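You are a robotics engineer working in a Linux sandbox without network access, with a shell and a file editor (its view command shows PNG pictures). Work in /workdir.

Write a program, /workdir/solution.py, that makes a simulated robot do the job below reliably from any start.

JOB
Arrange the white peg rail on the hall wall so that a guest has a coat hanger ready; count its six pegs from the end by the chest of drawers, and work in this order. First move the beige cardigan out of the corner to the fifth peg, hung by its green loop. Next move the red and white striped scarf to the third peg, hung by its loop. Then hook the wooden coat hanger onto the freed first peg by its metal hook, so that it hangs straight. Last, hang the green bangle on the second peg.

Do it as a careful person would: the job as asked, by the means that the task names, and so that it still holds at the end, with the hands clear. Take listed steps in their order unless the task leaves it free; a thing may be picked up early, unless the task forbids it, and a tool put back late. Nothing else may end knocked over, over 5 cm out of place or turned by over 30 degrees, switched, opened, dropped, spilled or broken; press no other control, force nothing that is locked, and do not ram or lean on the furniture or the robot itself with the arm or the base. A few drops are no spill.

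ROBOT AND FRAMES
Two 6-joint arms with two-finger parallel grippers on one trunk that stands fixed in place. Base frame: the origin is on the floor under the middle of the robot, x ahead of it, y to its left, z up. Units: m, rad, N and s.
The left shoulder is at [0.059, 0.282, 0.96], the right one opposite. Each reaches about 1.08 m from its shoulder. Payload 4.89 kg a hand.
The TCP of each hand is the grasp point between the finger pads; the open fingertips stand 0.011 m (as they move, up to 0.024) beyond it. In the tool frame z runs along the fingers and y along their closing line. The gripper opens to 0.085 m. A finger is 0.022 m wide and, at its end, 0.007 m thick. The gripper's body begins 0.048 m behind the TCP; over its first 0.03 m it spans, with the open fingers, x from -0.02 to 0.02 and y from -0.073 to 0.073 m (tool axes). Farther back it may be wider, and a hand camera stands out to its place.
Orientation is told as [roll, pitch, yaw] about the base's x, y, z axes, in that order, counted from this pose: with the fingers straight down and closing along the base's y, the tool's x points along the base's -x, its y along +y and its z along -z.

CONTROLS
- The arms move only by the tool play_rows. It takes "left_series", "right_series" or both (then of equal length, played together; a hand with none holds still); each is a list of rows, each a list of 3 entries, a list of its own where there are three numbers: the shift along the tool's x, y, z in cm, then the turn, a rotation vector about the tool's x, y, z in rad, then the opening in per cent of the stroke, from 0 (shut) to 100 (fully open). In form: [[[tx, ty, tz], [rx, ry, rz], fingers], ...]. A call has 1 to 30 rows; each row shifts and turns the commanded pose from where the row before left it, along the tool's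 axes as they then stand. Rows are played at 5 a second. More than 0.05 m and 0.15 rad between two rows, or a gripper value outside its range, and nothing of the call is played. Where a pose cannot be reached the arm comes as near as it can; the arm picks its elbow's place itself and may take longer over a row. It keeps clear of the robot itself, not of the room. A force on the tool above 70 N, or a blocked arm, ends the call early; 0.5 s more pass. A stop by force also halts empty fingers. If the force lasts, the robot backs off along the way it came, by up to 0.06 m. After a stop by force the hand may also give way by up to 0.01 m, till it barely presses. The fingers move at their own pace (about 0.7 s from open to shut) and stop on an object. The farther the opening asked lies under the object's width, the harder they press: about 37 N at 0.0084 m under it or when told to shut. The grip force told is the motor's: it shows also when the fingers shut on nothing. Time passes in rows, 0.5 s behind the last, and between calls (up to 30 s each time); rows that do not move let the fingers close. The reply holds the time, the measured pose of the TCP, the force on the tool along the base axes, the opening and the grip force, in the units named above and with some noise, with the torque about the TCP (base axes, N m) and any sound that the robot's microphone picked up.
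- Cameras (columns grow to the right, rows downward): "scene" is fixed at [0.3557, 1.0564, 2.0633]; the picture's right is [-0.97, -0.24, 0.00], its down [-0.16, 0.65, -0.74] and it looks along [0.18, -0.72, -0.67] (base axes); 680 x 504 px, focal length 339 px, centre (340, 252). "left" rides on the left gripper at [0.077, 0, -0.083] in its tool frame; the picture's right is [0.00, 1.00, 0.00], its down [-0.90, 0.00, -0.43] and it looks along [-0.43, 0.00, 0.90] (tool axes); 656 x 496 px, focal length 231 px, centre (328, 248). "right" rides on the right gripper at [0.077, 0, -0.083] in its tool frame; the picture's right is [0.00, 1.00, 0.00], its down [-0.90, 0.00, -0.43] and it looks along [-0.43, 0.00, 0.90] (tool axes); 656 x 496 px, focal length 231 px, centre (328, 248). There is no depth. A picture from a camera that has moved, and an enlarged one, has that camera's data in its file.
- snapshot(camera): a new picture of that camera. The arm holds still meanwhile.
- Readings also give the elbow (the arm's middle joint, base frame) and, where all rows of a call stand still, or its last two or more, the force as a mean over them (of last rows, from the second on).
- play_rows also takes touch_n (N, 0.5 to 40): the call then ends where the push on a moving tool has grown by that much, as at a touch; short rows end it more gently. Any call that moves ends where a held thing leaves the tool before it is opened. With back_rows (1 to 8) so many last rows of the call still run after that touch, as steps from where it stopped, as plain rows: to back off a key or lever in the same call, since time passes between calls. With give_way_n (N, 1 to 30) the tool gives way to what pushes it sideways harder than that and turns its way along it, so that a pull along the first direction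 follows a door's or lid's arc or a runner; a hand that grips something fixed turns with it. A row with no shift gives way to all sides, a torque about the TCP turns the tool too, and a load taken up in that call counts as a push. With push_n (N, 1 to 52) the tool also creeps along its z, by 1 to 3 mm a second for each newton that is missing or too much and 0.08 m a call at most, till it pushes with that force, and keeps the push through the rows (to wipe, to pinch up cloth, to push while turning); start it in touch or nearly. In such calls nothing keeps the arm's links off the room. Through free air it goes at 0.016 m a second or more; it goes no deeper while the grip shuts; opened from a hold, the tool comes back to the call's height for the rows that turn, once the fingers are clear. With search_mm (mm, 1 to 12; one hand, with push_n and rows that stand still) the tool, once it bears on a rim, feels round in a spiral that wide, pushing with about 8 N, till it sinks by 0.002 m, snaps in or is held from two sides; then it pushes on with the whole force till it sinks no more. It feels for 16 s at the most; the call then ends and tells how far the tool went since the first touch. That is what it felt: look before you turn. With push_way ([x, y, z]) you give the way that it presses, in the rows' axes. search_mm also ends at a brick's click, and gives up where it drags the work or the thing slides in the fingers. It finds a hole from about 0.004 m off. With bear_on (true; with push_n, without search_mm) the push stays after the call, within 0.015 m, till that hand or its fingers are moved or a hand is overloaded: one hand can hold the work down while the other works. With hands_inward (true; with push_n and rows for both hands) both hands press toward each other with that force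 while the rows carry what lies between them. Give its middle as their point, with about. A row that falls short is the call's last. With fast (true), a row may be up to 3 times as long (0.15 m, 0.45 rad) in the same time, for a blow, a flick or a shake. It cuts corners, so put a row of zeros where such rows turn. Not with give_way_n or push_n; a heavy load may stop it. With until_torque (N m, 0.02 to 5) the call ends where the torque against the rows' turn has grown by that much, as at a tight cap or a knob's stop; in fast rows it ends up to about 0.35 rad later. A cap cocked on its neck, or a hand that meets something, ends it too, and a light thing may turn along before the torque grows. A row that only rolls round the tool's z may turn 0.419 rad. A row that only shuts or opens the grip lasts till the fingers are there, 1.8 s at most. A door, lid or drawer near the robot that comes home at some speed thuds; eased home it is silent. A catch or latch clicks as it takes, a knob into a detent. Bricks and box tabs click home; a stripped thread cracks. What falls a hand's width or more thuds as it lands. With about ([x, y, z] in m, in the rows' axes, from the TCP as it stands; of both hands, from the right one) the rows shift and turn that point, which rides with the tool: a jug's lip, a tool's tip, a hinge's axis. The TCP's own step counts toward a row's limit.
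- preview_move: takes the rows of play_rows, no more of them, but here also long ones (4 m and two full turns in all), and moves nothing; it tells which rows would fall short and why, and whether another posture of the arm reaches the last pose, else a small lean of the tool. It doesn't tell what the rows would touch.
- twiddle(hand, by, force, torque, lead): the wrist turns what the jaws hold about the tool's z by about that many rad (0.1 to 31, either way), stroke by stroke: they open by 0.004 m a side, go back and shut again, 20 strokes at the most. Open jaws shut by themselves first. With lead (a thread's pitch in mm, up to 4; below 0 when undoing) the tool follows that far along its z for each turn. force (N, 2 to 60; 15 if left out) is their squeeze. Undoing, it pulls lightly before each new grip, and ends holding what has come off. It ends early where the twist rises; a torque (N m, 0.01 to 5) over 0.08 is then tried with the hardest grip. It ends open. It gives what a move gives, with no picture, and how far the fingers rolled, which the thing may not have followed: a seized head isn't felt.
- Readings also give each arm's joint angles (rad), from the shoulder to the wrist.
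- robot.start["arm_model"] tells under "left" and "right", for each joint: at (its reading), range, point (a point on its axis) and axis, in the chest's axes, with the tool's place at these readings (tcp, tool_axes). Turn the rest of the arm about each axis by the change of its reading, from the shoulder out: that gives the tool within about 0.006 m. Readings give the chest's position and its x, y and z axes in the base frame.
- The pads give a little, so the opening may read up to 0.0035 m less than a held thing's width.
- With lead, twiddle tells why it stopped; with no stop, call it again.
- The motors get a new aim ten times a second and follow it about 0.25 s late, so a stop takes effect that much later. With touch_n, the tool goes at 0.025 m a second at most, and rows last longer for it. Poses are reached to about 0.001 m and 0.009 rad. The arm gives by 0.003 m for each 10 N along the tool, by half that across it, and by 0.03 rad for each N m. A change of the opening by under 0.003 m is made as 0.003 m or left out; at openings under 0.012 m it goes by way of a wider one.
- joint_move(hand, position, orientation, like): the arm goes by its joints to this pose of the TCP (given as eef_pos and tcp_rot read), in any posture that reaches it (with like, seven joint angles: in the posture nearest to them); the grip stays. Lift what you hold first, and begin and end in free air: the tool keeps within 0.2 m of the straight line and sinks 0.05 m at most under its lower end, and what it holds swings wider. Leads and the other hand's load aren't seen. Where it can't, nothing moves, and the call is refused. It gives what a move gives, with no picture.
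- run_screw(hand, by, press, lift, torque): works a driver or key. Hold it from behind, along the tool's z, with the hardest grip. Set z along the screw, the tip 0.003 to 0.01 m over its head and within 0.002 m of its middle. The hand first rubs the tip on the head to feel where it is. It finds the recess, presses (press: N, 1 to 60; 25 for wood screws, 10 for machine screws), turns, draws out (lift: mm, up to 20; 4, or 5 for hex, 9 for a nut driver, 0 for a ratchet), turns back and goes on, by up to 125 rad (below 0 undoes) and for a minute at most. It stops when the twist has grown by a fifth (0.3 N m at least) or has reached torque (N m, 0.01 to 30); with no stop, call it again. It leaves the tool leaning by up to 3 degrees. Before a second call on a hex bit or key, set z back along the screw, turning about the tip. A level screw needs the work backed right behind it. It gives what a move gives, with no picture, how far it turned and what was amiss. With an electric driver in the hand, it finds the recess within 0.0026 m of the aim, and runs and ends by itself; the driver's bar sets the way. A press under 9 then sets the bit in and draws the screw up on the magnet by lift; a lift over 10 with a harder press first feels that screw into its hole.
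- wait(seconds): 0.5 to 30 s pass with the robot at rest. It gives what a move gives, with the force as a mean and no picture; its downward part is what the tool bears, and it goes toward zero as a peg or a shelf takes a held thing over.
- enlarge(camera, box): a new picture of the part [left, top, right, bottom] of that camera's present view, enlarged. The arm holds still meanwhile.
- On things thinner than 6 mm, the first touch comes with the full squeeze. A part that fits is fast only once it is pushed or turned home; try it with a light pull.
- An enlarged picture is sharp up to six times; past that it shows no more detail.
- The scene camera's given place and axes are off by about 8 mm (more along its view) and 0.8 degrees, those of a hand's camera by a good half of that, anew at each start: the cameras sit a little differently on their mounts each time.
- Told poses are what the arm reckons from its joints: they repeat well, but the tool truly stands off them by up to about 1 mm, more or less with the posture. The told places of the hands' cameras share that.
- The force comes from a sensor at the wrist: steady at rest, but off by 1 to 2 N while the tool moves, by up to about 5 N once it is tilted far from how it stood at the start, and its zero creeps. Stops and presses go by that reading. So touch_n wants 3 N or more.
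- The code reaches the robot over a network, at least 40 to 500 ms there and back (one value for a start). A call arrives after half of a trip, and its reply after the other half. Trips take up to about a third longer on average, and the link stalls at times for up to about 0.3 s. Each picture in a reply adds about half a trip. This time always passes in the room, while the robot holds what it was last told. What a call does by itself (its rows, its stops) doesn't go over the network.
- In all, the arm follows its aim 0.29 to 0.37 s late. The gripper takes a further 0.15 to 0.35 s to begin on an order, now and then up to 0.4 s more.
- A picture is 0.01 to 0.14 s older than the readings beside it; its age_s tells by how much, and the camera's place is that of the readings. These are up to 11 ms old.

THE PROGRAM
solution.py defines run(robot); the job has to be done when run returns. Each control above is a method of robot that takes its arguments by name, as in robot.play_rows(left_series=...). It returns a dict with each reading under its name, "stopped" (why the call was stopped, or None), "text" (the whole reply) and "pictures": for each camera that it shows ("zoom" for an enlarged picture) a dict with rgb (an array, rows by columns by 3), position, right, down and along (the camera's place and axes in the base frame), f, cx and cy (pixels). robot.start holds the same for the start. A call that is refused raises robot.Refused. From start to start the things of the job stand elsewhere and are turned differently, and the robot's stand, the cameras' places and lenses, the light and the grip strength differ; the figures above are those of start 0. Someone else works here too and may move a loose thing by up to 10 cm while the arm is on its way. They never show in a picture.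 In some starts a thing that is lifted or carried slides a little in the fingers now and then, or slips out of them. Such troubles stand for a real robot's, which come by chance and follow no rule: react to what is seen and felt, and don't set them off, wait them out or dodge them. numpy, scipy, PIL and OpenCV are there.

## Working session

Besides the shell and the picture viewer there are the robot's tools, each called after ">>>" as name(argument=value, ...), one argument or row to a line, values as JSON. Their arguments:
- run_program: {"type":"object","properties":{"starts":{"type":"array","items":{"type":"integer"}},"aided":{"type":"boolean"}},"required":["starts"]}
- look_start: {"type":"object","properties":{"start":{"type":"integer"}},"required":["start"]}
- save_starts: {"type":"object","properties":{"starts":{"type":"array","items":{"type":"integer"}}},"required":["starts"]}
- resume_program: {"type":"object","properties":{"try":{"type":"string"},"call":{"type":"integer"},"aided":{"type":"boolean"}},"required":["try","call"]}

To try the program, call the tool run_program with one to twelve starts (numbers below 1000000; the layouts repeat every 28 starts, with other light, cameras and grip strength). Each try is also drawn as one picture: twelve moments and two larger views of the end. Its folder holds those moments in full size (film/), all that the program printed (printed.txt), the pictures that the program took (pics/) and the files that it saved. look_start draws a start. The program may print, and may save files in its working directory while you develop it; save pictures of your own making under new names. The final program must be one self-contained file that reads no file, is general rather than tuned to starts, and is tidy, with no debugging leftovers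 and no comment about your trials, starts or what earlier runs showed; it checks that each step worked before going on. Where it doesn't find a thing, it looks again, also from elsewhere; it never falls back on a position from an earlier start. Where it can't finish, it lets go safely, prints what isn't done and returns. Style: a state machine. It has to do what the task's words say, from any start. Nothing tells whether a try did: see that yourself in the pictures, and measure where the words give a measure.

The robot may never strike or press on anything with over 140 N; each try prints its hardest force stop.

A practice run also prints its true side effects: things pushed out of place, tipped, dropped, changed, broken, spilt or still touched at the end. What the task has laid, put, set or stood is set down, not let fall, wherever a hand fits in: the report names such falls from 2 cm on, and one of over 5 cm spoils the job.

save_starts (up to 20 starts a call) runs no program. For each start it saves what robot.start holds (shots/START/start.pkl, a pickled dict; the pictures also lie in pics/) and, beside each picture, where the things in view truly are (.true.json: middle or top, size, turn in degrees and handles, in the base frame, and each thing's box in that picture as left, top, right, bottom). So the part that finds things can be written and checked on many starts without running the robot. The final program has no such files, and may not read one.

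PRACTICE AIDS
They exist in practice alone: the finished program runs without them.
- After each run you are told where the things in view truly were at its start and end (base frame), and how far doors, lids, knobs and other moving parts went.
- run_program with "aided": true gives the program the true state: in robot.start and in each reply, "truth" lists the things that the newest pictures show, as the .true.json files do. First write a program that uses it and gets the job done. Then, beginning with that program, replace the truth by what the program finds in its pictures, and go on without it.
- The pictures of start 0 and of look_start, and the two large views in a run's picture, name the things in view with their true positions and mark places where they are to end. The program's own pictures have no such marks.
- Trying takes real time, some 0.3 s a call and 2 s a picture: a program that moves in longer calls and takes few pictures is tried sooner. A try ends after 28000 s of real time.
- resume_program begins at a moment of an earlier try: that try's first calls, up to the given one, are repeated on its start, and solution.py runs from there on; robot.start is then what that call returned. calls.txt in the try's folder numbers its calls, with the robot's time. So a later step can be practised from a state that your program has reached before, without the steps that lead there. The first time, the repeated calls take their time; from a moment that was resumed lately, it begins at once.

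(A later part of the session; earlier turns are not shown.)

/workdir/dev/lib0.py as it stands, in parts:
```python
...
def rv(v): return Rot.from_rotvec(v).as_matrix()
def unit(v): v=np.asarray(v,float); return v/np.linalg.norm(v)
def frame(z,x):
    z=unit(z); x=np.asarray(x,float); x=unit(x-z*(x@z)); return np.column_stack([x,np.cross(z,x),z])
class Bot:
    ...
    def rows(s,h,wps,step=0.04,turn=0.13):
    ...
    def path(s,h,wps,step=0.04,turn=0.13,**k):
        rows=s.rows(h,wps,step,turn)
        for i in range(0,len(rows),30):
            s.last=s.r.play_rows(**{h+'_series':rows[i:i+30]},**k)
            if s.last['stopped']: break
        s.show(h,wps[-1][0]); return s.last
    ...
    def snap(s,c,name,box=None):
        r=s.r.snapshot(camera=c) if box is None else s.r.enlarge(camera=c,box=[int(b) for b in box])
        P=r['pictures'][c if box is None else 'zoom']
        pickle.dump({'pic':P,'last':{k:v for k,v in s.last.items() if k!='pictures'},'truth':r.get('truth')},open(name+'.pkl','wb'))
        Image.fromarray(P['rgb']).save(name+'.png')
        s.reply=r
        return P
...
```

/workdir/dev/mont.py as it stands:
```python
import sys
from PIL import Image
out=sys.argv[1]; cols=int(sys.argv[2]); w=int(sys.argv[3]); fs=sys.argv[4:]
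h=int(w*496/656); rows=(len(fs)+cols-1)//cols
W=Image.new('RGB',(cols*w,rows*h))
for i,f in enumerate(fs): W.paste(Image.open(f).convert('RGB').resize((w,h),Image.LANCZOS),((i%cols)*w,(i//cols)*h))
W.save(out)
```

View /workdir/pics/a.png

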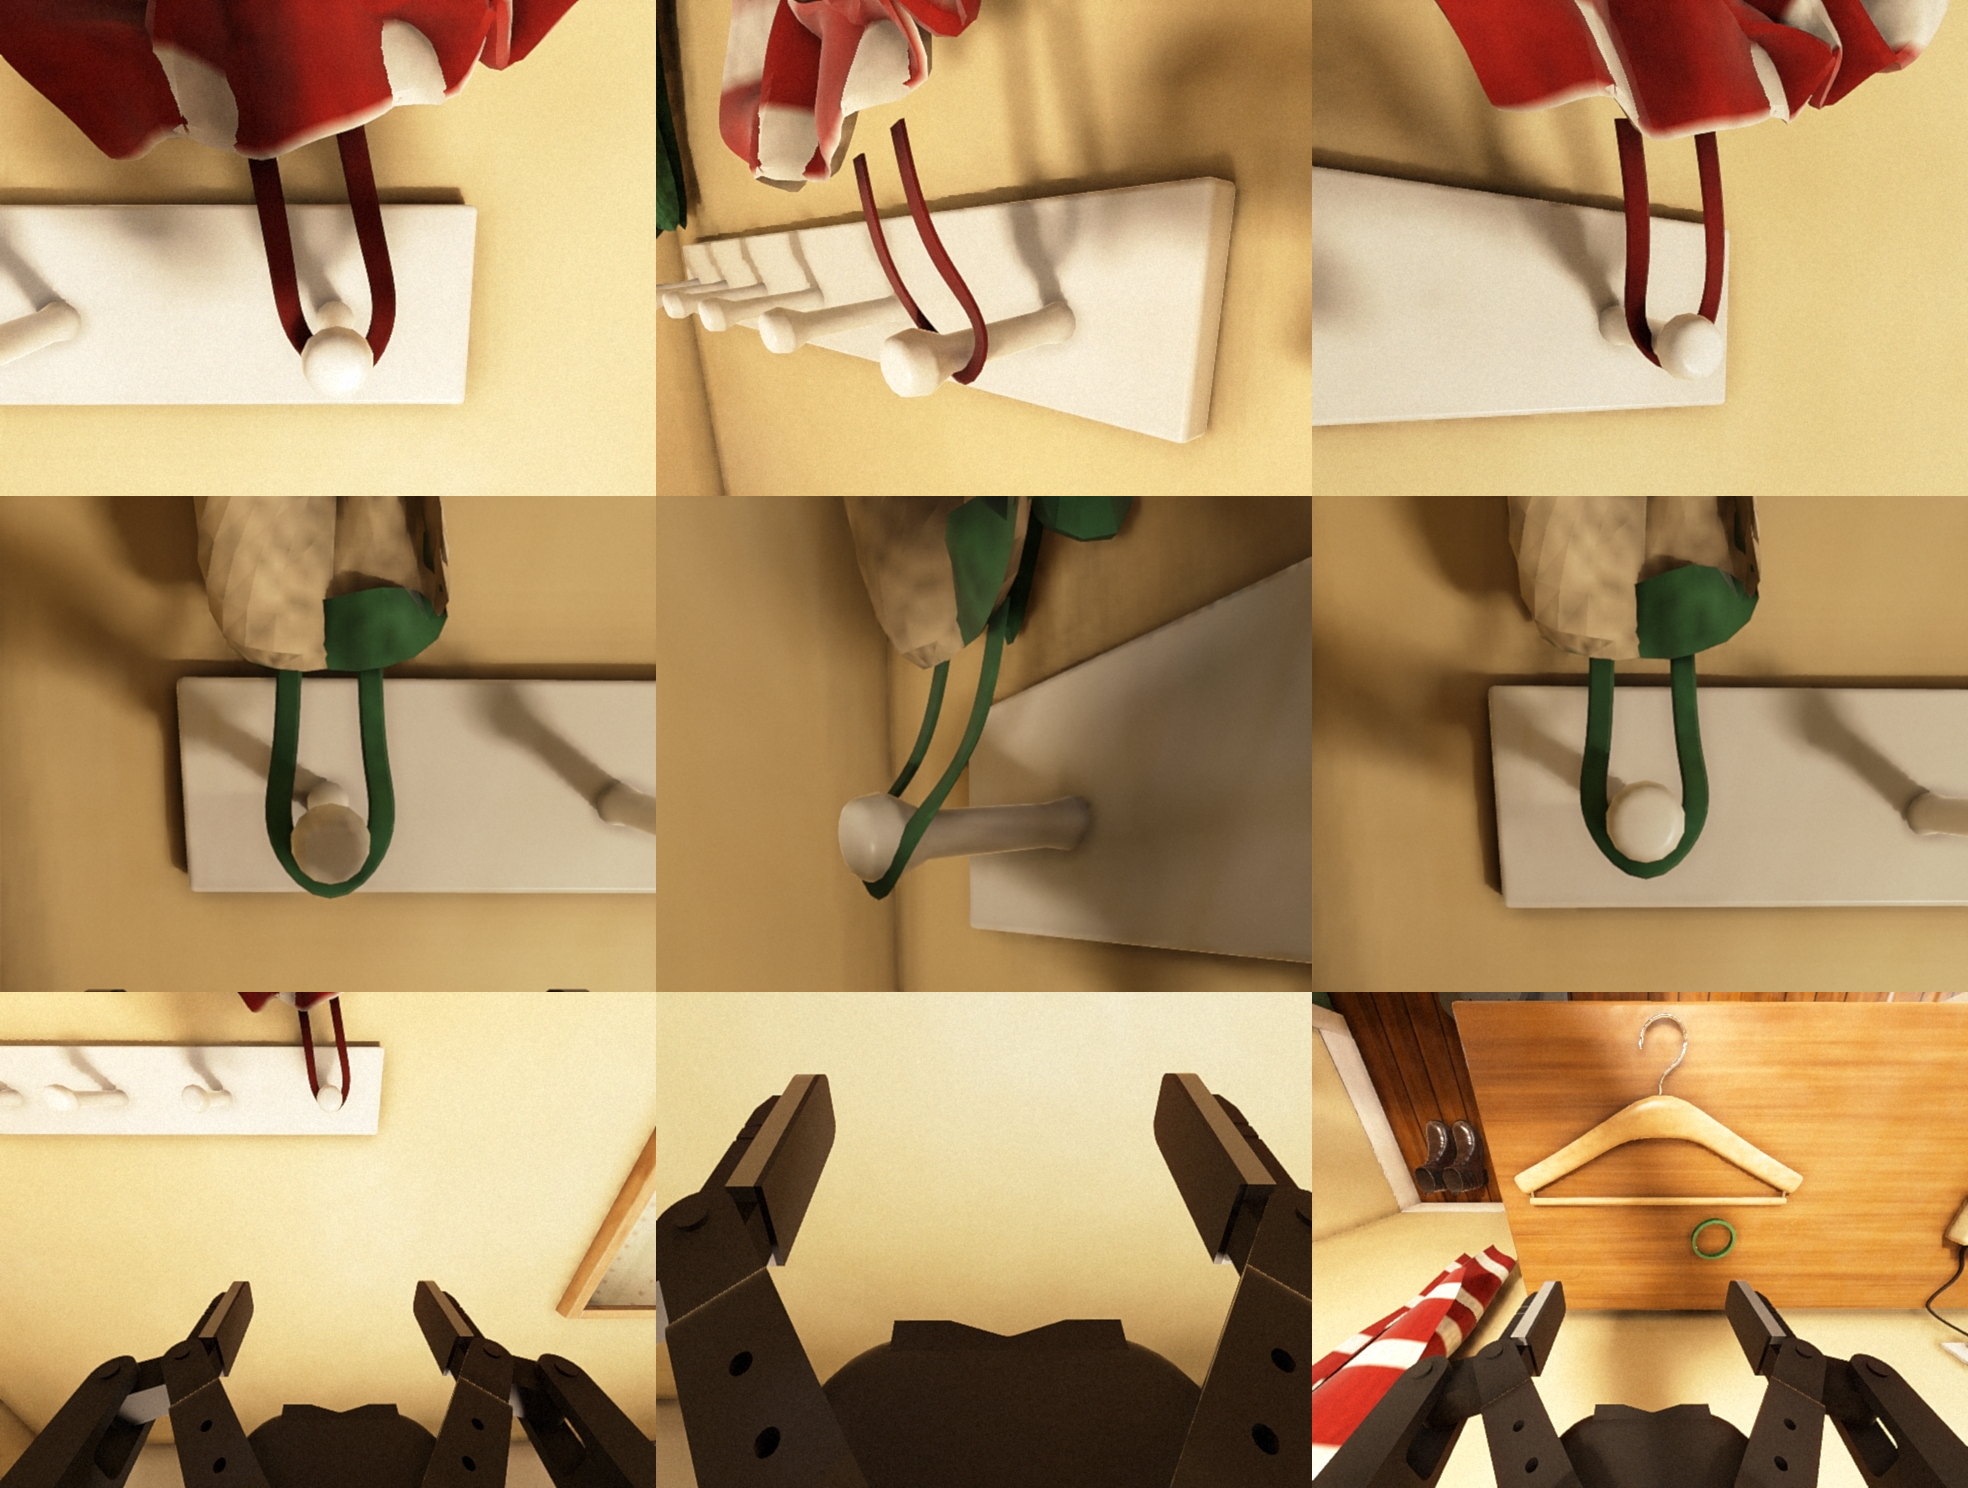

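```bash
cd /workdir; grep STOP runs/005_start*/printed.txt; cat > dev/ba.py <<'E'
import sys,glob; sys.path.insert(0,'/workdir/dev')
from lib0 import *
from scipy.optimize import least_squares
def load(f): return pickle.load(open(f,'rb'))['pic']
def axes(P):
    A=np.column_stack([P['right'],P['down'],P['along']]); U,_,V=np.linalg.svd(A); return U@V
def fix(P,x):
    A=axes(P); Q=dict(P); Q['position']=P['position']+A@x[:3]; A=A@rv(x[3:6]); Q['right'],Q['down'],Q['along']=A.T; return Q
def rays(P,uv,df=0,k1=0):
    uv=np.asarray(uv,float); n=(uv+0.5-[P['cx'],P['cy']])/(P['f']*(1+df)); n=n*(1+k1*(n**2).sum(-1,keepdims=True))
    d=n[...,:1]*P['right']+n[...,1:]*P['down']+P['along']; return d/np.linalg.norm(d,axis=-1,keepdims=True)
def calib(files,extra=False):
    Ps=[load(f) for f in files]; sift=cv2.SIFT_create(4000,contrastThreshold=0.015); K=[]
    for P in Ps:
        g=cv2.cvtColor(P['rgb'],cv2.COLOR_RGB2GRAY); m=np.full(g.shape,255,np.uint8); m[350:]=0; m[275:,170:490]=0
        k,d=sift.detectAndCompute(g,m); K.append((np.array([a.pt for a in k])-0.25,d))
    M=[]
    for i in range(len(Ps)):
        for j in range(i):
            ms=[a for a,b in cv2.BFMatcher().knnMatch(K[i][1],K[j][1],k=2) if a.distance<0.75*b.distance]
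            if len(ms)>5: M.append((i,j,K[i][0][[a.queryIdx for a in ms]],K[j][0][[a.trainIdx for a in ms]]))
    def res(x):
        Q=[fix(P,x) for P in Ps]; o=[]
        for i,j,a,b in M:
            ra,rb=rays(Q[i],a,*x[6:]),rays(Q[j],b,*x[6:]); t=unit(Q[i]['position']-Q[j]['position'])
            na,nb=np.cross(t,ra),np.cross(t,rb)
            o.append(231*(na*rb).sum(1)/np.sqrt((na**2).sum(1)+(nb**2).sum(1)))
        return np.concatenate(o)
    x=np.zeros(8 if extra else 6)
    for s in (2,0.7,0.3): x=least_squares(res,x,loss='cauchy',f_scale=s,x_scale=0.01).x
    r=res(x); print(len(r),(abs(r)<1).sum(),np.median(abs(r)).round(3),(x*1000).round(2)); return x
if __name__=='__main__':
    C={}
    for d in sys.argv[1:]:
        for h in 'lr':
            fs=sorted(glob.glob(f'{d}/c{h}?.pkl')); C[h]=calib(fs); calib(fs,True)
        pickle.dump(C,open(d+'/cal.pkl','wb'))
E
python3 dev/ba.py runs/005_start1 runs/005_start2
```

```text
runs/005_start1/printed.txt:right t 81.2 aim [ 0.726 -0.512  1.593] at [0.688, -0.4826, 1.6231] [0.01, -1.375, 0.013] F [-0.3, 0.9, -1.8] M [0.02, -0.28, -0.02] op 0.0852 0.1 q [-0.52, 0.016, 0.0, 1.058, 2.416, 1.038, -0.113] el [0.069, -0.4171, 1.3851] STOP stopped in row 10 (right hand): the arm was blocked (forearm on something outside); the commanded pose is now the measured one []
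runs/005_start2/printed.txt:right t 68.6 aim [ 0.696 -0.432  1.593] at [0.6754, -0.4173, 1.6152] [-0.023, -1.38, 0.03] F [-0.2, -2.5, -1.9] M [0.15, -0.25, 0.32] op 0.0851 0.0 q [-0.358, -0.037, 0.0, 1.136, 2.464, 1.213, -0.077] el [0.0481, -0.4082, 1.3849] STOP stopped in row 6 (right hand): the arm was blocked; the commanded pose is now the measured one []
runs/005_start2/printed.txt:right t 79.6 aim [ 0.726 -0.462  1.593] at [0.6877, -0.4318, 1.6232] [-0.012, -1.377, -0.005] F [0.0, -1.8, -2.1] M [0.14, -0.27, 0.25] op 0.0851 0.0 q [-0.372, 0.003, 0.0, 1.07, 2.438, 1.222, -0.073] el [0.064, -0.414, 1.3849] STOP stopped in row 10 (right hand): the arm was blocked (forearm on something outside); the commanded pose is now the measured one []
511 142 23.477 [-3.72 -1.43  1.21  2.09  4.56  5.41]
511 141 23.469 [-3.74 -1.46  1.3   2.21  4.62  5.38  1.31  0.54]
869 569 0.474 [-1.19  1.51  9.51 -0.14  2.65 -0.31]
869 573 0.467 [-0.07  0.58  1.86 -0.97  1.81 -0.65  7.63 -0.76]
519 145 18.109 [-2.68 -1.75 -2.69 -0.15 -4.19  1.  ]
519 145 18.068 [-2.68 -1.83 -6.07 -0.16 -4.15  0.5   9.24 -0.24]
705 466 0.431 [ 3.22 -2.29  4.48 -2.27  0.33 -9.57]
705 462 0.433 [  2.69  -0.94  16.42  -1.04   0.55  -9.16 -11.18   1.14]
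```

```bash
cd /workdir; grep -A14 "^right t" runs/005_start2/printed.txt | head -14 | cut -c1-260;  grep -A14 "^right t" runs/005_start1/printed.txt | head -10 | cut -c1-260; cat > dev/kin.py <<'E'
import sys; sys.path.insert(0,'/workdir/dev')
from lib0 import *
def fk(M,q):
    R=np.eye(3); t=np.array([0,0,0.96]); pts=[]; ax=[]
    for a0,p,a,qi in zip(M['at'],np.array(M['point']),np.array(M['axis']),q):
        pts.append(R@p+t); ax.append(R@a); Ri=rv(a*(qi-a0)); t=t+R@(p-Ri@p); R=R@Ri
    return np.array(pts),np.array(ax),R@M['tcp']+t,R@np.array(M['tool_axes']).T
if __name__=='__main__':
    np.set_printoptions(precision=3,suppress=True)
    for s,qs in((1,[[-0.52, 0.016, 0.0, 1.058, 2.416, 1.038, -0.113],[-0.578, -0.281, 0.0, 1.604, 2.887, 0.997, -0.007],[-0.852, -0.532, 0.0, 1.723, 1.19, 1.571, -0.852]]),(2,[[-0.358, -0.037, 0.0, 1.136, 2.464, 1.213, -0.077],[-0.372, 0.003, 0.0, 1.07, 2.438, 1.222, -0.073]])):
        M=pickle.load(open(f'shots/{s}/start.pkl','rb'))['arm_model']['right']
        for q in qs: 
            r=fk(M,q); print(s,r[0][3:].tolist().__repr__()[:0],r[0][3:],r[2])
E
python3 dev/kin.py; cd runs/005_start2;  python3 ../../dev/mont.py ../../pics/a.png 3 656 film/0[678]*.png pr0.png pr1.png fr.png
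```

```text
right t 63.3 aim [ 0.596 -0.307  1.663] at [0.5958, -0.306, 1.6633] [1.318, -1.571, -1.321] F [-0.7, -2.8, -2.1] M [0.11, -0.3, 0.38] op 0.0851 0.0 q [-0.066, -0.145, 0.0, 1.23, 2.656, 1.508, 0.0] el [-0.0009, -0.4091, 1.3809]   []
right t 64.6 aim None at [0.5959, -0.3061, 1.663] [0.686, -1.571, -0.689] F [-0.8, -2.6, -2.0] M [0.1, -0.28, 0.36] op 0.0851 0.0 q [-0.066, -0.145, 0.0, 1.232, 2.658, 1.508, 0.0] el [-0.0009, -0.4091, 1.3809]   []
right t 68.6 aim [ 0.696 -0.432  1.593] at [0.6754, -0.4173, 1.6152] [-0.023, -1.38, 0.03] F [-0.2, -2.5, -1.9] M [0.15, -0.25, 0.32] op 0.0851 0.0 q [-0.358, -0.037, 0.0, 1.136, 2.464, 1.213, -0.077] el [0.0481, -0.4082, 1.3849] STOP stopped in row 6 (right h
right t 69.9 aim None at [0.6757, -0.4166, 1.6151] [-0.023, -1.38, 0.03] F [-0.5, -2.5, -1.5] M [0.16, -0.2, 0.34] op 0.0851 0.0 q [-0.358, -0.037, 0.0, 1.136, 2.464, 1.213, -0.077] el [0.0481, -0.4082, 1.3849]   []
right t 74.4 aim [ 0.766 -0.372  1.623] at [0.7355, -0.372, 1.6225] [0.012, -1.346, -0.941] F [-0.7, -2.8, -2.4] M [-0.04, -0.22, 0.28] op 0.0851 0.0 q [0.185, 0.681, 0.0, 0.03, 1.799, 2.635, 0.431] el [0.322, -0.3639, 1.29]   []
right t 75.6 aim None at [0.7358, -0.3721, 1.6223] [0.012, -1.346, -0.941] F [-0.5, -2.9, -2.5] M [-0.04, -0.22, 0.28] op 0.0851 0.0 q [0.185, 0.681, 0.0, 0.03, 1.799, 2.635, 0.429] el [0.3208, -0.3641, 1.2898]   []
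right t 79.6 aim [ 0.726 -0.462  1.593] at [0.6877, -0.4318, 1.6232] [-0.012, -1.377, -0.005] F [0.0, -1.8, -2.1] M [0.14, -0.27, 0.25] op 0.0851 0.0 q [-0.372, 0.003, 0.0, 1.07, 2.438, 1.222, -0.073] el [0.064, -0.414, 1.3849] STOP stopped in row 10 (right ha
right t 80.8 aim None at [0.6878, -0.4316, 1.6233] [-0.012, -1.377, -0.004] F [-0.2, -2.2, -2.0] M [0.14, -0.26, 0.28] op 0.0851 0.1 q [-0.372, 0.003, 0.0, 1.07, 2.438, 1.222, -0.073] el [0.064, -0.414, 1.3849]   []
right t 84.0 aim [ 0.546 -0.307  1.663] at [0.5462, -0.3082, 1.6626] [0.815, -1.566, -0.818] F [-0.5, -2.9, -1.6] M [0.12, -0.22, 0.41] op 0.0851 0.1 q [-0.089, -0.258, 0.0, 1.316, 2.625, 1.485, 0.003] el [-0.048, -0.4031, 1.3712]   []
right t 87.5 aim [ 0.5  -0.25  1.3 ] at [0.5005, -0.2505, 1.3002] [-0.002, -0.007, -0.002] F [-0.4, 1.3, -0.2] M [-0.16, -0.07, 0.01] op 0.0851 0.1 q [0.08, -0.019, 0.0, 1.18, 1.168, 1.573, 0.082] el [0.0509, -0.414, 1.3849]   []
right t 89.7 aim [ 0.5  -0.25  1.1 ] at [0.4996, -0.2497, 1.0999] [-0.002, 0.003, -0.002] F [0.0, 1.2, 0.6] M [-0.16, -0.01, 0.04] op 0.0851 0.0 q [0.082, -0.087, 0.0, 1.763, 1.674, 1.573, 0.084] el [0.022, -0.416, 1.3829]   []
right t 90.9 aim None at [0.4997, -0.25, 1.0997] [-0.002, 0.001, -0.002] F [0.1, 1.2, 0.5] M [-0.16, 0.01, 0.03] op 0.0851 0.0 q [0.082, -0.087, 0.0, 1.765, 1.674, 1.573, 0.084] el [0.022, -0.416, 1.3829]   []
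right t 94.2 aim [ 0.5  -0.1   1.05] at [0.4988, -0.0997, 1.0507] [0.504, 0.003, 0.803] F [-0.4, 1.0, -0.6] M [-0.08, -0.04, 0.04] op 0.0851 0.0 q [0.194, 0.194, 0.0, 1.593, 1.478, 1.164, -0.672] el [0.139, -0.3968, 1.3772]   []
right t 95.4 aim None at [0.4986, -0.0999, 1.0506] [0.504, 0.002, 0.803] F [-0.5, 0.3, -0.6] M [-0.01, -0.07, -0.01] op 0.0851 0.1 q [0.194, 0.192, 0.0, 1.595, 1.48, 1.164, -0.674] el [0.138, -0.3968, 1.377]   []
right t 64.0 aim [ 0.596 -0.357  1.663] at [0.5954, -0.3572, 1.6633] [1.455, -1.567, -1.459] F [0.0, 1.1, -2.5] M [0.04, -0.37, -0.06] op 0.0852 0.1 q [-0.25, -0.182, 0.0, 1.26, 2.649, 1.325, 0.003] el [-0.0129, -0.3939, 1.3781]   []
right t 65.3 aim None at [0.5954, -0.3574, 1.6631] [1.567, -1.567, -1.571] F [-0.1, 1.3, -2.7] M [0.04, -0.4, -0.09] op 0.0852 0.1 q [-0.25, -0.182, 0.0, 1.262, 2.649, 1.325, 0.003] el [-0.0129, -0.3939, 1.3781]   []
right t 68.8 aim [ 0.696 -0.482  1.593] at [0.6967, -0.4817, 1.5933] [-0.028, -1.37, 0.035] F [-0.7, 0.4, -1.3] M [0.04, -0.21, 0.05] op 0.0852 0.0 q [-0.494, 0.002, 0.0, 1.15, 2.496, 1.082, -0.115] el [0.064, -0.4142, 1.3849]   []
right t 70.1 aim None at [0.6968, -0.482, 1.5931] [-0.024, -1.369, 0.031] F [-0.3, 1.0, -1.4] M [0.0, -0.21, -0.04] op 0.0852 0.0 q [-0.494, 0.002, 0.0, 1.15, 2.494, 1.082, -0.115] el [0.064, -0.4142, 1.3849]   []
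right t 75.6 aim [ 0.766 -0.422  1.623] at [0.7474, -0.4227, 1.6223] [0.023, -1.346, -0.979] F [-0.9, 1.7, -2.6] M [-0.26, -0.27, 0.01] op 0.0852 0.1 q [0.099, 0.688, 0.0, 0.023, 1.845, 2.583, 0.38] el [0.3281, -0.386, 1.2881]   []
right t 76.9 aim None at [0.7474, -0.4227, 1.6223] [0.022, -1.346, -0.977] F [-0.7, 1.7, -2.7] M [-0.27, -0.26, -0.01] op 0.0852 0.0 q [0.099, 0.688, 0.0, 0.023, 1.845, 2.583, 0.38] el [0.3281, -0.386, 1.2881]   []
right t 81.2 aim [ 0.726 -0.512  1.593] at [0.688, -0.4826, 1.6231] [0.01, -1.375, 0.013] F [-0.3, 0.9, -1.8] M [0.02, -0.28, -0.02] op 0.0852 0.1 q [-0.52, 0.016, 0.0, 1.058, 2.416, 1.038, -0.113] el [0.069, -0.4171, 1.3851] STOP stopped in row 10 (right hand
right t 82.5 aim None at [0.688, -0.4821, 1.6229] [0.012, -1.375, 0.014] F [-0.2, 0.7, -2.0] M [0.01, -0.29, -0.01] op 0.0852 0.0 q [-0.522, 0.014, 0.0, 1.058, 2.416, 1.035, -0.115] el [0.069, -0.4171, 1.3851]   []
right t 86.7 aim [ 0.546 -0.357  1.663] at [0.548, -0.3578, 1.662] [-0.835, -1.571, 0.833] F [-0.3, 0.4, -2.8] M [0.04, -0.42, 0.05] op 0.0852 0.1 q [-0.307, -0.297, 0.0, 1.344, 2.618, 1.265, -0.002] el [-0.056, -0.3762, 1.366]   []
right t 90.3 aim [ 0.5  -0.25  1.3 ] at [0.4997, -0.2498, 1.3008] [0.0, 0.002, 0.0] F [-0.5, 0.2, 0.6] M [-0.03, -0.08, 0.03] op 0.0852 0.0 q [0.082, -0.014, 0.0, 1.171, 1.154, 1.571, 0.082] el [0.0529, -0.4141, 1.385]   []
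1  [[ 0.069 -0.417  1.385]
 [ 0.368 -0.588  1.572]
 [ 0.431 -0.478  1.572]
 [ 0.549 -0.487  1.65 ]] [ 0.688 -0.484  1.622]
1  [[-0.035 -0.35   1.368]
 [ 0.283 -0.557  1.465]
 [ 0.353 -0.451  1.465]
 [ 0.453 -0.452  1.564]] [ 0.595 -0.452  1.563]
1  [[-0.077 -0.253  1.326]
 [ 0.163 -0.527  1.472]
 [ 0.259 -0.444  1.472]
 [ 0.324 -0.519  1.372]] [ 0.324 -0.519  1.23 ]
2  [[ 0.048 -0.408  1.385]
 [ 0.375 -0.53   1.563]
 [ 0.419 -0.411  1.563]
 [ 0.536 -0.418  1.642]] [ 0.676 -0.417  1.615]
2  [[ 0.064 -0.414  1.385]
 [ 0.384 -0.539  1.572]
 [ 0.431 -0.421  1.572]
 [ 0.548 -0.43   1.651]] [ 0.687 -0.432  1.624]
```

View /workdir/pics/a.png

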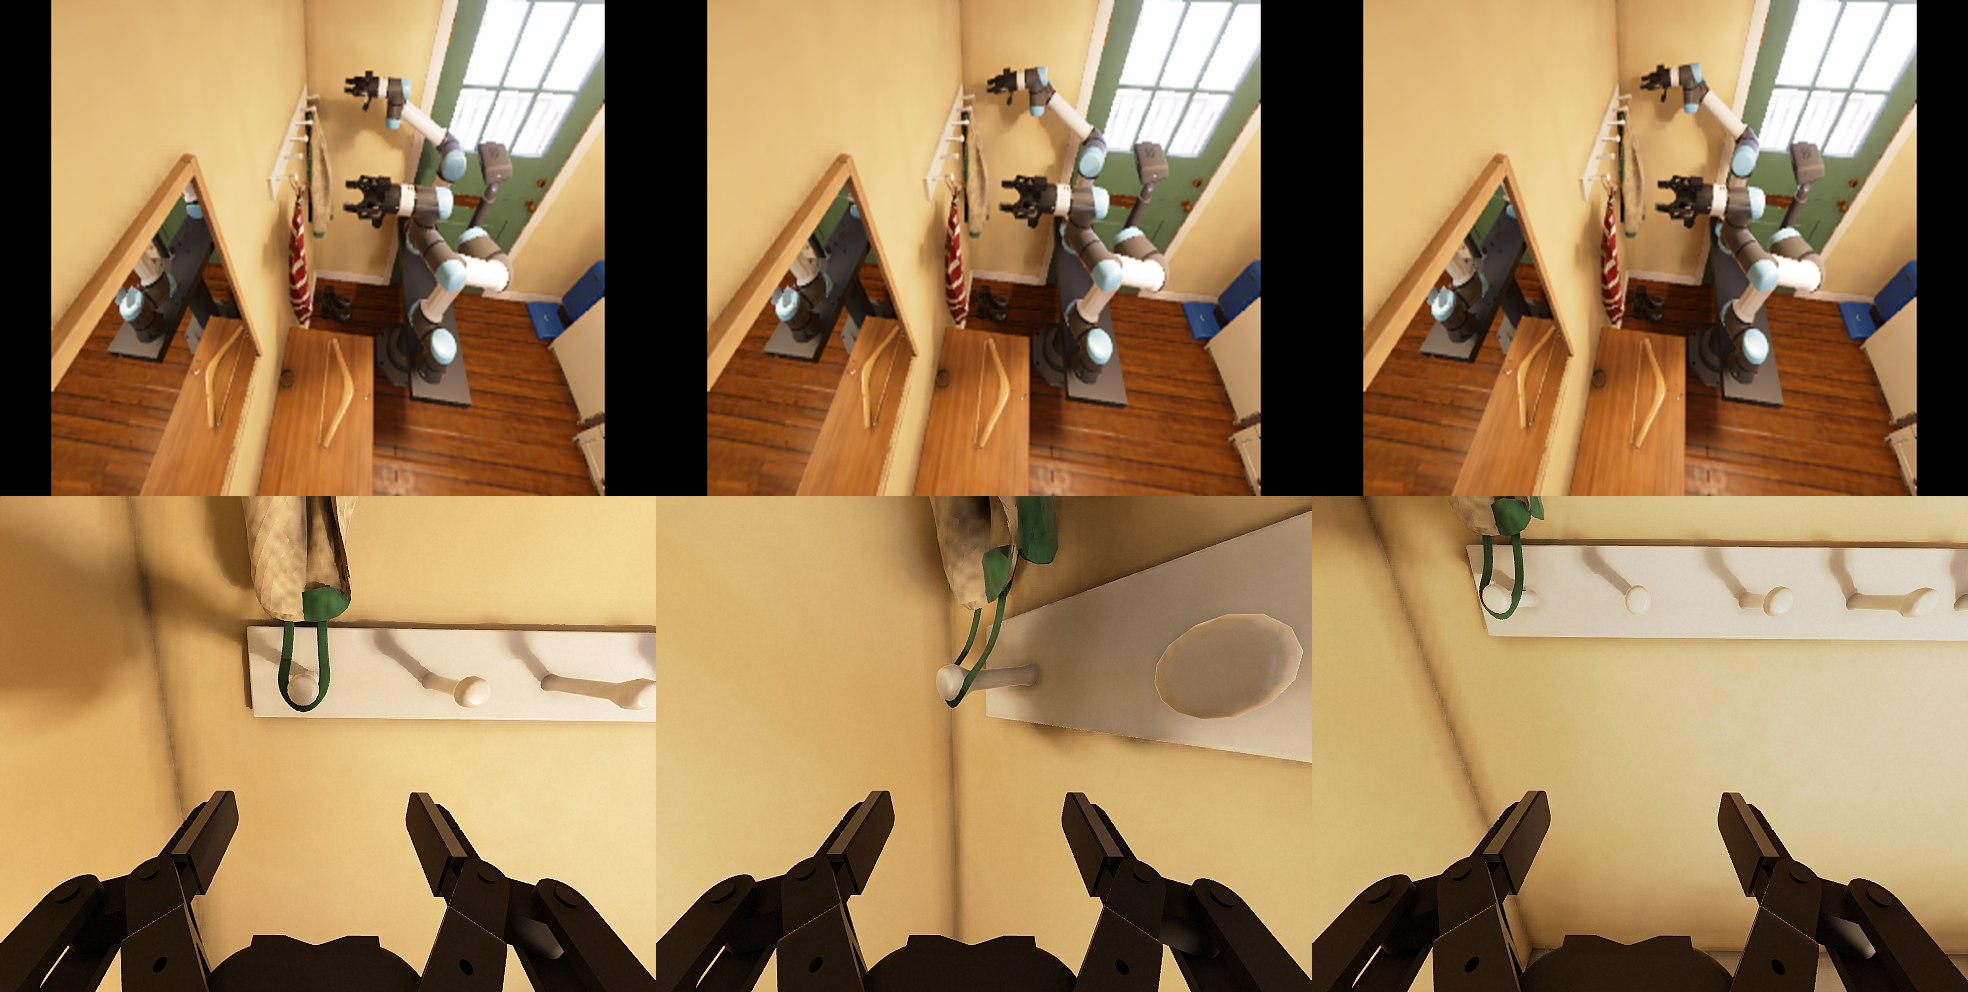

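```bash
cd /workdir; cat > dev/e3.py <<'E'
def both(b,wl,wr):
    L,R=b.rows('left',wl),b.rows('right',wr); n=max(len(L),len(R))
    L+=[[[0,0,0],[0,0,0],b.g['left']]]*(n+2-len(L)); R+=[[[0,0,0],[0,0,0],b.g['right']]]*(n+2-len(R))
    b.last=b.r.play_rows(left_series=L,right_series=R)
    if b.last['stopped']: print(b.last['stopped'])
def run(robot):
    b=Bot(robot)
    H=frame([1,0,0],[0,0,-1])
    both(b,[([0.52,0.08,1.60],H)],[([0.42,-0.36,1.3],None),([0.52,-0.25,1.60],H)])
    b.snap('left','l'); b.snap('right','r')
E
cat dev/lib0.py dev/e3.py > solution.py
```

```text
(no output)
```

>>> run_program(
  starts=[0,1,2,3,4,5,9,14,19,20,25,26],
  aided=true,
)

```text
start 0: the program ran to its end; ended at 5 s after 3 calls; force stops 0; side effects: none; picture: runs/006_start0/film.png
truly, at the start (base frame, m): cardigan middle [0.701, -0.56, 1.118], turned 86.0 degrees; fifth peg rail hook top [0.746, -0.408, 1.563], turned -90.0 degrees; scarf middle [0.733, 0.082, 1.116], turned -90.0 degrees; third peg rail hook top [0.746, -0.158, 1.563], turned -90.0 degrees; wooden hanger middle [0.482, 0.591, 0.807], turned -174.0 degrees; left peg rail hook top [0.746, 0.092, 1.563], turned -90.0 degrees; bangle middle [0.625, 0.269, 0.806], turned -104.0 degrees; second peg rail hook top [0.746, -0.033, 1.563], turned -90.0 degrees
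truly, at the end (base frame, m): cardigan middle [0.701, -0.56, 1.118], turned 86.0 degrees; fifth peg rail hook top [0.746, -0.408, 1.563], turned -90.0 degrees; scarf middle [0.733, 0.082, 1.116], turned -90.0 degrees; third peg rail hook top [0.746, -0.158, 1.563], turned -90.0 degrees; wooden hanger middle [0.482, 0.591, 0.807], turned -174.0 degrees; left peg rail hook top [0.746, 0.092, 1.563], turned -90.0 degrees; bangle middle [0.625, 0.269, 0.806], turned -104.0 degrees; second peg rail hook top [0.746, -0.033, 1.563], turned -90.0 degrees

start 1: the program ran to its end; ended at 6 s after 3 calls; force stops 0; side effects: none; picture: runs/006_start1/film.png
truly, at the start (base frame, m): cardigan middle [0.751, -0.51, 1.118], turned 86.0 degrees; fifth peg rail hook top [0.796, -0.357, 1.563], turned -90.0 degrees; scarf middle [0.783, 0.132, 1.116], turned -90.0 degrees; third peg rail hook top [0.796, -0.107, 1.563], turned -90.0 degrees; wooden hanger middle [0.489, 0.52, 0.807], turned 90.0 degrees; left peg rail hook top [0.796, 0.143, 1.563], turned -90.0 degrees; bangle middle [0.667, 0.617, 0.806], turned -21.0 degrees; second peg rail hook top [0.796, 0.018, 1.563], turned -90.0 degrees
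truly, at the end (base frame, m): cardigan middle [0.751, -0.51, 1.118], turned 86.0 degrees; fifth peg rail hook top [0.796, -0.357, 1.563], turned -90.0 degrees; scarf middle [0.783, 0.132, 1.116], turned -90.0 degrees; third peg rail hook top [0.796, -0.107, 1.563], turned -90.0 degrees; wooden hanger middle [0.489, 0.52, 0.807], turned 90.0 degrees; left peg rail hook top [0.796, 0.143, 1.563], turned -90.0 degrees; bangle middle [0.667, 0.617, 0.806], turned -21.0 degrees; second peg rail hook top [0.796, 0.018, 1.563], turned -90.0 degrees

start 2: the program ran to its end; ended at 6 s after 3 calls; force stops 0; side effects: none; picture: runs/006_start2/film.png
truly, at the start (base frame, m): cardigan middle [0.751, -0.46, 1.118], turned 86.0 degrees; fifth peg rail hook top [0.796, -0.307, 1.563], turned -90.0 degrees; scarf middle [0.783, 0.182, 1.116], turned -90.0 degrees; third peg rail hook top [0.796, -0.057, 1.563], turned -90.0 degrees; wooden hanger middle [0.489, 0.57, 0.807], turned 90.0 degrees; left peg rail hook top [0.796, 0.193, 1.563], turned -90.0 degrees; bangle middle [0.791, 0.561, 0.806], turned 31.0 degrees; second peg rail hook top [0.796, 0.068, 1.563], turned -90.0 degrees
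truly, at the end (base frame, m): cardigan middle [0.751, -0.46, 1.118], turned 86.0 degrees; fifth peg rail hook top [0.796, -0.307, 1.563], turned -90.0 degrees; scarf middle [0.783, 0.182, 1.116], turned -90.0 degrees; third peg rail hook top [0.796, -0.057, 1.563], turned -90.0 degrees; wooden hanger middle [0.489, 0.57, 0.807], turned 90.0 degrees; left peg rail hook top [0.796, 0.193, 1.563], turned -90.0 degrees; bangle middle [0.791, 0.561, 0.806], turned 31.0 degrees; second peg rail hook top [0.796, 0.068, 1.563], turned -90.0 degrees

start 3: the program ran to its end; ended at 5 s after 3 calls; force stops 0; side effects: none; picture: runs/006_start3/film.png
truly, at the start (base frame, m): cardigan middle [0.701, -0.51, 1.118], turned 86.0 degrees; fifth peg rail hook top [0.746, -0.357, 1.563], turned -90.0 degrees; scarf middle [0.733, 0.132, 1.116], turned -90.0 degrees; third peg rail hook top [0.746, -0.107, 1.563], turned -90.0 degrees; wooden hanger middle [0.538, 0.737, 0.807], turned 155.0 degrees; left peg rail hook top [0.746, 0.143, 1.563], turned -90.0 degrees; bangle middle [0.39, 0.393, 0.806], turned -7.0 degrees; second peg rail hook top [0.746, 0.018, 1.563], turned -90.0 degrees
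truly, at the end (base frame, m): cardigan middle [0.701, -0.51, 1.118], turned 86.0 degrees; fifth peg rail hook top [0.746, -0.357, 1.563], turned -90.0 degrees; scarf middle [0.733, 0.132, 1.116], turned -90.0 degrees; third peg rail hook top [0.746, -0.107, 1.563], turned -90.0 degrees; wooden hanger middle [0.538, 0.737, 0.807], turned 155.0 degrees; left peg rail hook top [0.746, 0.143, 1.563], turned -90.0 degrees; bangle middle [0.39, 0.393, 0.806], turned -7.0 degrees; second peg rail hook top [0.746, 0.018, 1.563], turned -90.0 degrees

start 4: the program ran to its end; ended at 6 s after 3 calls; force stops 0; side effects: none; picture: runs/006_start4/film.png
truly, at the start (base frame, m): cardigan middle [0.801, -0.56, 1.118], turned 86.0 degrees; fifth peg rail hook top [0.846, -0.408, 1.563], turned -90.0 degrees; scarf middle [0.833, 0.082, 1.116], turned -90.0 degrees; third peg rail hook top [0.846, -0.158, 1.563], turned -90.0 degrees; wooden hanger middle [0.516, 0.597, 0.807], turned 100.0 degrees; left peg rail hook top [0.846, 0.092, 1.563], turned -90.0 degrees; bangle middle [0.634, 0.29, 0.806], turned 79.0 degrees; second peg rail hook top [0.846, -0.033, 1.563], turned -90.0 degrees
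truly, at the end (base frame, m): cardigan middle [0.801, -0.56, 1.118], turned 86.0 degrees; fifth peg rail hook top [0.846, -0.408, 1.563], turned -90.0 degrees; scarf middle [0.833, 0.082, 1.116], turned -90.0 degrees; third peg rail hook top [0.846, -0.158, 1.563], turned -90.0 degrees; wooden hanger middle [0.516, 0.597, 0.807], turned 100.0 degrees; left peg rail hook top [0.846, 0.092, 1.563], turned -90.0 degrees; bangle middle [0.634, 0.29, 0.806], turned 79.0 degrees; second peg rail hook top [0.846, -0.033, 1.563], turned -90.0 degrees

start 5: the program ran to its end; ended at 5 s after 3 calls; force stops 0; side effects: none; picture: runs/006_start5/film.png
truly, at the start (base frame, m): cardigan middle [0.701, -0.46, 1.118], turned 86.0 degrees; fifth peg rail hook top [0.746, -0.307, 1.563], turned -90.0 degrees; scarf middle [0.733, 0.182, 1.116], turned -90.0 degrees; third peg rail hook top [0.746, -0.057, 1.563], turned -90.0 degrees; wooden hanger middle [0.432, 0.675, 0.807], turned -76.0 degrees; left peg rail hook top [0.746, 0.193, 1.563], turned -90.0 degrees; bangle middle [0.707, 0.577, 0.806], turned 101.0 degrees; second peg rail hook top [0.746, 0.068, 1.563], turned -90.0 degrees
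truly, at the end (base frame, m): cardigan middle [0.701, -0.46, 1.118], turned 86.0 degrees; fifth peg rail hook top [0.746, -0.307, 1.563], turned -90.0 degrees; scarf middle [0.733, 0.182, 1.116], turned -90.0 degrees; third peg rail hook top [0.746, -0.057, 1.563], turned -90.0 degrees; wooden hanger middle [0.432, 0.675, 0.807], turned -76.0 degrees; left peg rail hook top [0.746, 0.193, 1.563], turned -90.0 degrees; bangle middle [0.707, 0.577, 0.806], turned 101.0 degrees; second peg rail hook top [0.746, 0.068, 1.563], turned -90.0 degrees

start 9: the program ran to its end; ended at 5 s after 3 calls; force stops 0; side effects: none; picture: runs/006_start9/film.png
truly, at the start (base frame, m): cardigan middle [0.801, -0.46, 1.118], turned 86.0 degrees; fifth peg rail hook top [0.846, -0.307, 1.563], turned -90.0 degrees; scarf middle [0.833, 0.182, 1.116], turned -90.0 degrees; third peg rail hook top [0.846, -0.057, 1.563], turned -90.0 degrees; wooden hanger middle [0.553, 0.502, 0.807], turned 95.0 degrees; left peg rail hook top [0.846, 0.193, 1.563], turned -90.0 degrees; bangle middle [0.789, 0.622, 0.806], turned -4.0 degrees; second peg rail hook top [0.846, 0.068, 1.563], turned -90.0 degrees
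truly, at the end (base frame, m): cardigan middle [0.801, -0.46, 1.118], turned 86.0 degrees; fifth peg rail hook top [0.846, -0.307, 1.563], turned -90.0 degrees; scarf middle [0.833, 0.182, 1.116], turned -90.0 degrees; third peg rail hook top [0.846, -0.057, 1.563], turned -90.0 degrees; wooden hanger middle [0.553, 0.502, 0.807], turned 95.0 degrees; left peg rail hook top [0.846, 0.193, 1.563], turned -90.0 degrees; bangle middle [0.789, 0.622, 0.806], turned -4.0 degrees; second peg rail hook top [0.846, 0.068, 1.563], turned -90.0 degrees

start 14: the program ran to its end; ended at 6 s after 3 calls; force stops 0; side effects: none; picture: runs/006_start14/film.png
truly, at the start (base frame, m): cardigan middle [0.851, -0.61, 1.118], turned 86.0 degrees; fifth peg rail hook top [0.896, -0.457, 1.563], turned -90.0 degrees; scarf middle [0.883, 0.032, 1.116], turned -90.0 degrees; third peg rail hook top [0.896, -0.207, 1.563], turned -90.0 degrees; wooden hanger middle [0.583, 0.406, 0.807], turned 94.0 degrees; left peg rail hook top [0.896, 0.043, 1.563], turned -90.0 degrees; bangle middle [0.785, 0.499, 0.806], turned 46.0 degrees; second peg rail hook top [0.896, -0.082, 1.563], turned -90.0 degrees
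truly, at the end (base frame, m): cardigan middle [0.851, -0.61, 1.118], turned 86.0 degrees; fifth peg rail hook top [0.896, -0.457, 1.563], turned -90.0 degrees; scarf middle [0.883, 0.032, 1.116], turned -90.0 degrees; third peg rail hook top [0.896, -0.207, 1.563], turned -90.0 degrees; wooden hanger middle [0.583, 0.406, 0.807], turned 94.0 degrees; left peg rail hook top [0.896, 0.043, 1.563], turned -90.0 degrees; bangle middle [0.785, 0.499, 0.806], turned 46.0 degrees; second peg rail hook top [0.896, -0.082, 1.563], turned -90.0 degrees

start 19: the program ran to its end; ended at 6 s after 3 calls; force stops 0; side effects: none; picture: runs/006_start19/film.png
truly, at the start (base frame, m): cardigan middle [0.751, -0.46, 1.118], turned 86.0 degrees; fifth peg rail hook top [0.796, -0.307, 1.563], turned -90.0 degrees; scarf middle [0.783, 0.182, 1.116], turned -90.0 degrees; third peg rail hook top [0.796, -0.057, 1.563], turned -90.0 degrees; wooden hanger middle [0.47, 0.532, 0.807], turned 92.0 degrees; left peg rail hook top [0.796, 0.193, 1.563], turned -90.0 degrees; bangle middle [0.734, 0.591, 0.806], turned 177.0 degrees; second peg rail hook top [0.796, 0.068, 1.563], turned -90.0 degrees
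truly, at the end (base frame, m): cardigan middle [0.751, -0.46, 1.118], turned 86.0 degrees; fifth peg rail hook top [0.796, -0.307, 1.563], turned -90.0 degrees; scarf middle [0.783, 0.182, 1.116], turned -90.0 degrees; third peg rail hook top [0.796, -0.057, 1.563], turned -90.0 degrees; wooden hanger middle [0.47, 0.532, 0.807], turned 92.0 degrees; left peg rail hook top [0.796, 0.193, 1.563], turned -90.0 degrees; bangle middle [0.734, 0.591, 0.806], turned 177.0 degrees; second peg rail hook top [0.796, 0.068, 1.563], turned -90.0 degrees

start 20: the program ran to its end; ended at 7 s after 3 calls; force stops 0; side effects: none; picture: runs/006_start20/film.png
truly, at the start (base frame, m): cardigan middle [0.801, -0.51, 1.118], turned 86.0 degrees; fifth peg rail hook top [0.846, -0.357, 1.563], turned -90.0 degrees; scarf middle [0.833, 0.132, 1.116], turned -90.0 degrees; third peg rail hook top [0.846, -0.107, 1.563], turned -90.0 degrees; wooden hanger middle [0.598, 0.668, 0.807], turned 172.0 degrees; left peg rail hook top [0.846, 0.143, 1.563], turned -90.0 degrees; bangle middle [0.734, 0.339, 0.806], turned -171.0 degrees; second peg rail hook top [0.846, 0.018, 1.563], turned -90.0 degrees
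truly, at the end (base frame, m): cardigan middle [0.801, -0.51, 1.118], turned 86.0 degrees; fifth peg rail hook top [0.846, -0.357, 1.563], turned -90.0 degrees; scarf middle [0.833, 0.132, 1.116], turned -90.0 degrees; third peg rail hook top [0.846, -0.107, 1.563], turned -90.0 degrees; wooden hanger middle [0.598, 0.668, 0.807], turned 172.0 degrees; left peg rail hook top [0.846, 0.143, 1.563], turned -90.0 degrees; bangle middle [0.734, 0.339, 0.806], turned -171.0 degrees; second peg rail hook top [0.846, 0.018, 1.563], turned -90.0 degrees

start 25: the program ran to its end; ended at 6 s after 3 calls; force stops 0; side effects: none; picture: runs/006_start25/film.png
truly, at the start (base frame, m): cardigan middle [0.701, -0.46, 1.118], turned 86.0 degrees; fifth peg rail hook top [0.746, -0.307, 1.563], turned -90.0 degrees; scarf middle [0.733, 0.182, 1.116], turned -90.0 degrees; third peg rail hook top [0.746, -0.057, 1.563], turned -90.0 degrees; wooden hanger middle [0.413, 0.612, 0.807], turned 91.0 degrees; left peg rail hook top [0.746, 0.193, 1.563], turned -90.0 degrees; bangle middle [0.697, 0.428, 0.806], turned 86.0 degrees; second peg rail hook top [0.746, 0.068, 1.563], turned -90.0 degrees
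truly, at the end (base frame, m): cardigan middle [0.701, -0.46, 1.118], turned 86.0 degrees; fifth peg rail hook top [0.746, -0.307, 1.563], turned -90.0 degrees; scarf middle [0.733, 0.182, 1.116], turned -90.0 degrees; third peg rail hook top [0.746, -0.057, 1.563], turned -90.0 degrees; wooden hanger middle [0.413, 0.612, 0.807], turned 91.0 degrees; left peg rail hook top [0.746, 0.193, 1.563], turned -90.0 degrees; bangle middle [0.697, 0.428, 0.806], turned 86.0 degrees; second peg rail hook top [0.746, 0.068, 1.563], turned -90.0 degrees

start 26: the program ran to its end; ended at 6 s after 3 calls; force stops 0; side effects: none; picture: runs/006_start26/film.png
truly, at the start (base frame, m): cardigan middle [0.701, -0.56, 1.118], turned 86.0 degrees; fifth peg rail hook top [0.746, -0.408, 1.563], turned -90.0 degrees; scarf middle [0.733, 0.082, 1.116], turned -90.0 degrees; third peg rail hook top [0.746, -0.158, 1.563], turned -90.0 degrees; wooden hanger middle [0.439, 0.47, 0.807], turned 90.0 degrees; left peg rail hook top [0.746, 0.092, 1.563], turned -90.0 degrees; bangle middle [0.617, 0.457, 0.806], turned -178.0 degrees; second peg rail hook top [0.746, -0.033, 1.563], turned -90.0 degrees
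truly, at the end (base frame, m): cardigan middle [0.701, -0.56, 1.118], turned 86.0 degrees; fifth peg rail hook top [0.746, -0.408, 1.563], turned -90.0 degrees; scarf middle [0.733, 0.082, 1.116], turned -90.0 degrees; third peg rail hook top [0.746, -0.158, 1.563], turned -90.0 degrees; wooden hanger middle [0.439, 0.47, 0.807], turned 90.0 degrees; left peg rail hook top [0.746, 0.092, 1.563], turned -90.0 degrees; bangle middle [0.617, 0.457, 0.806], turned -178.0 degrees; second peg rail hook top [0.746, -0.033, 1.563], turned -90.0 degrees
```

```bash
cd /workdir; python3 dev/mont.py pics/a.png 6 330 runs/006_*/[lr].png
```

```text
(no output)
```

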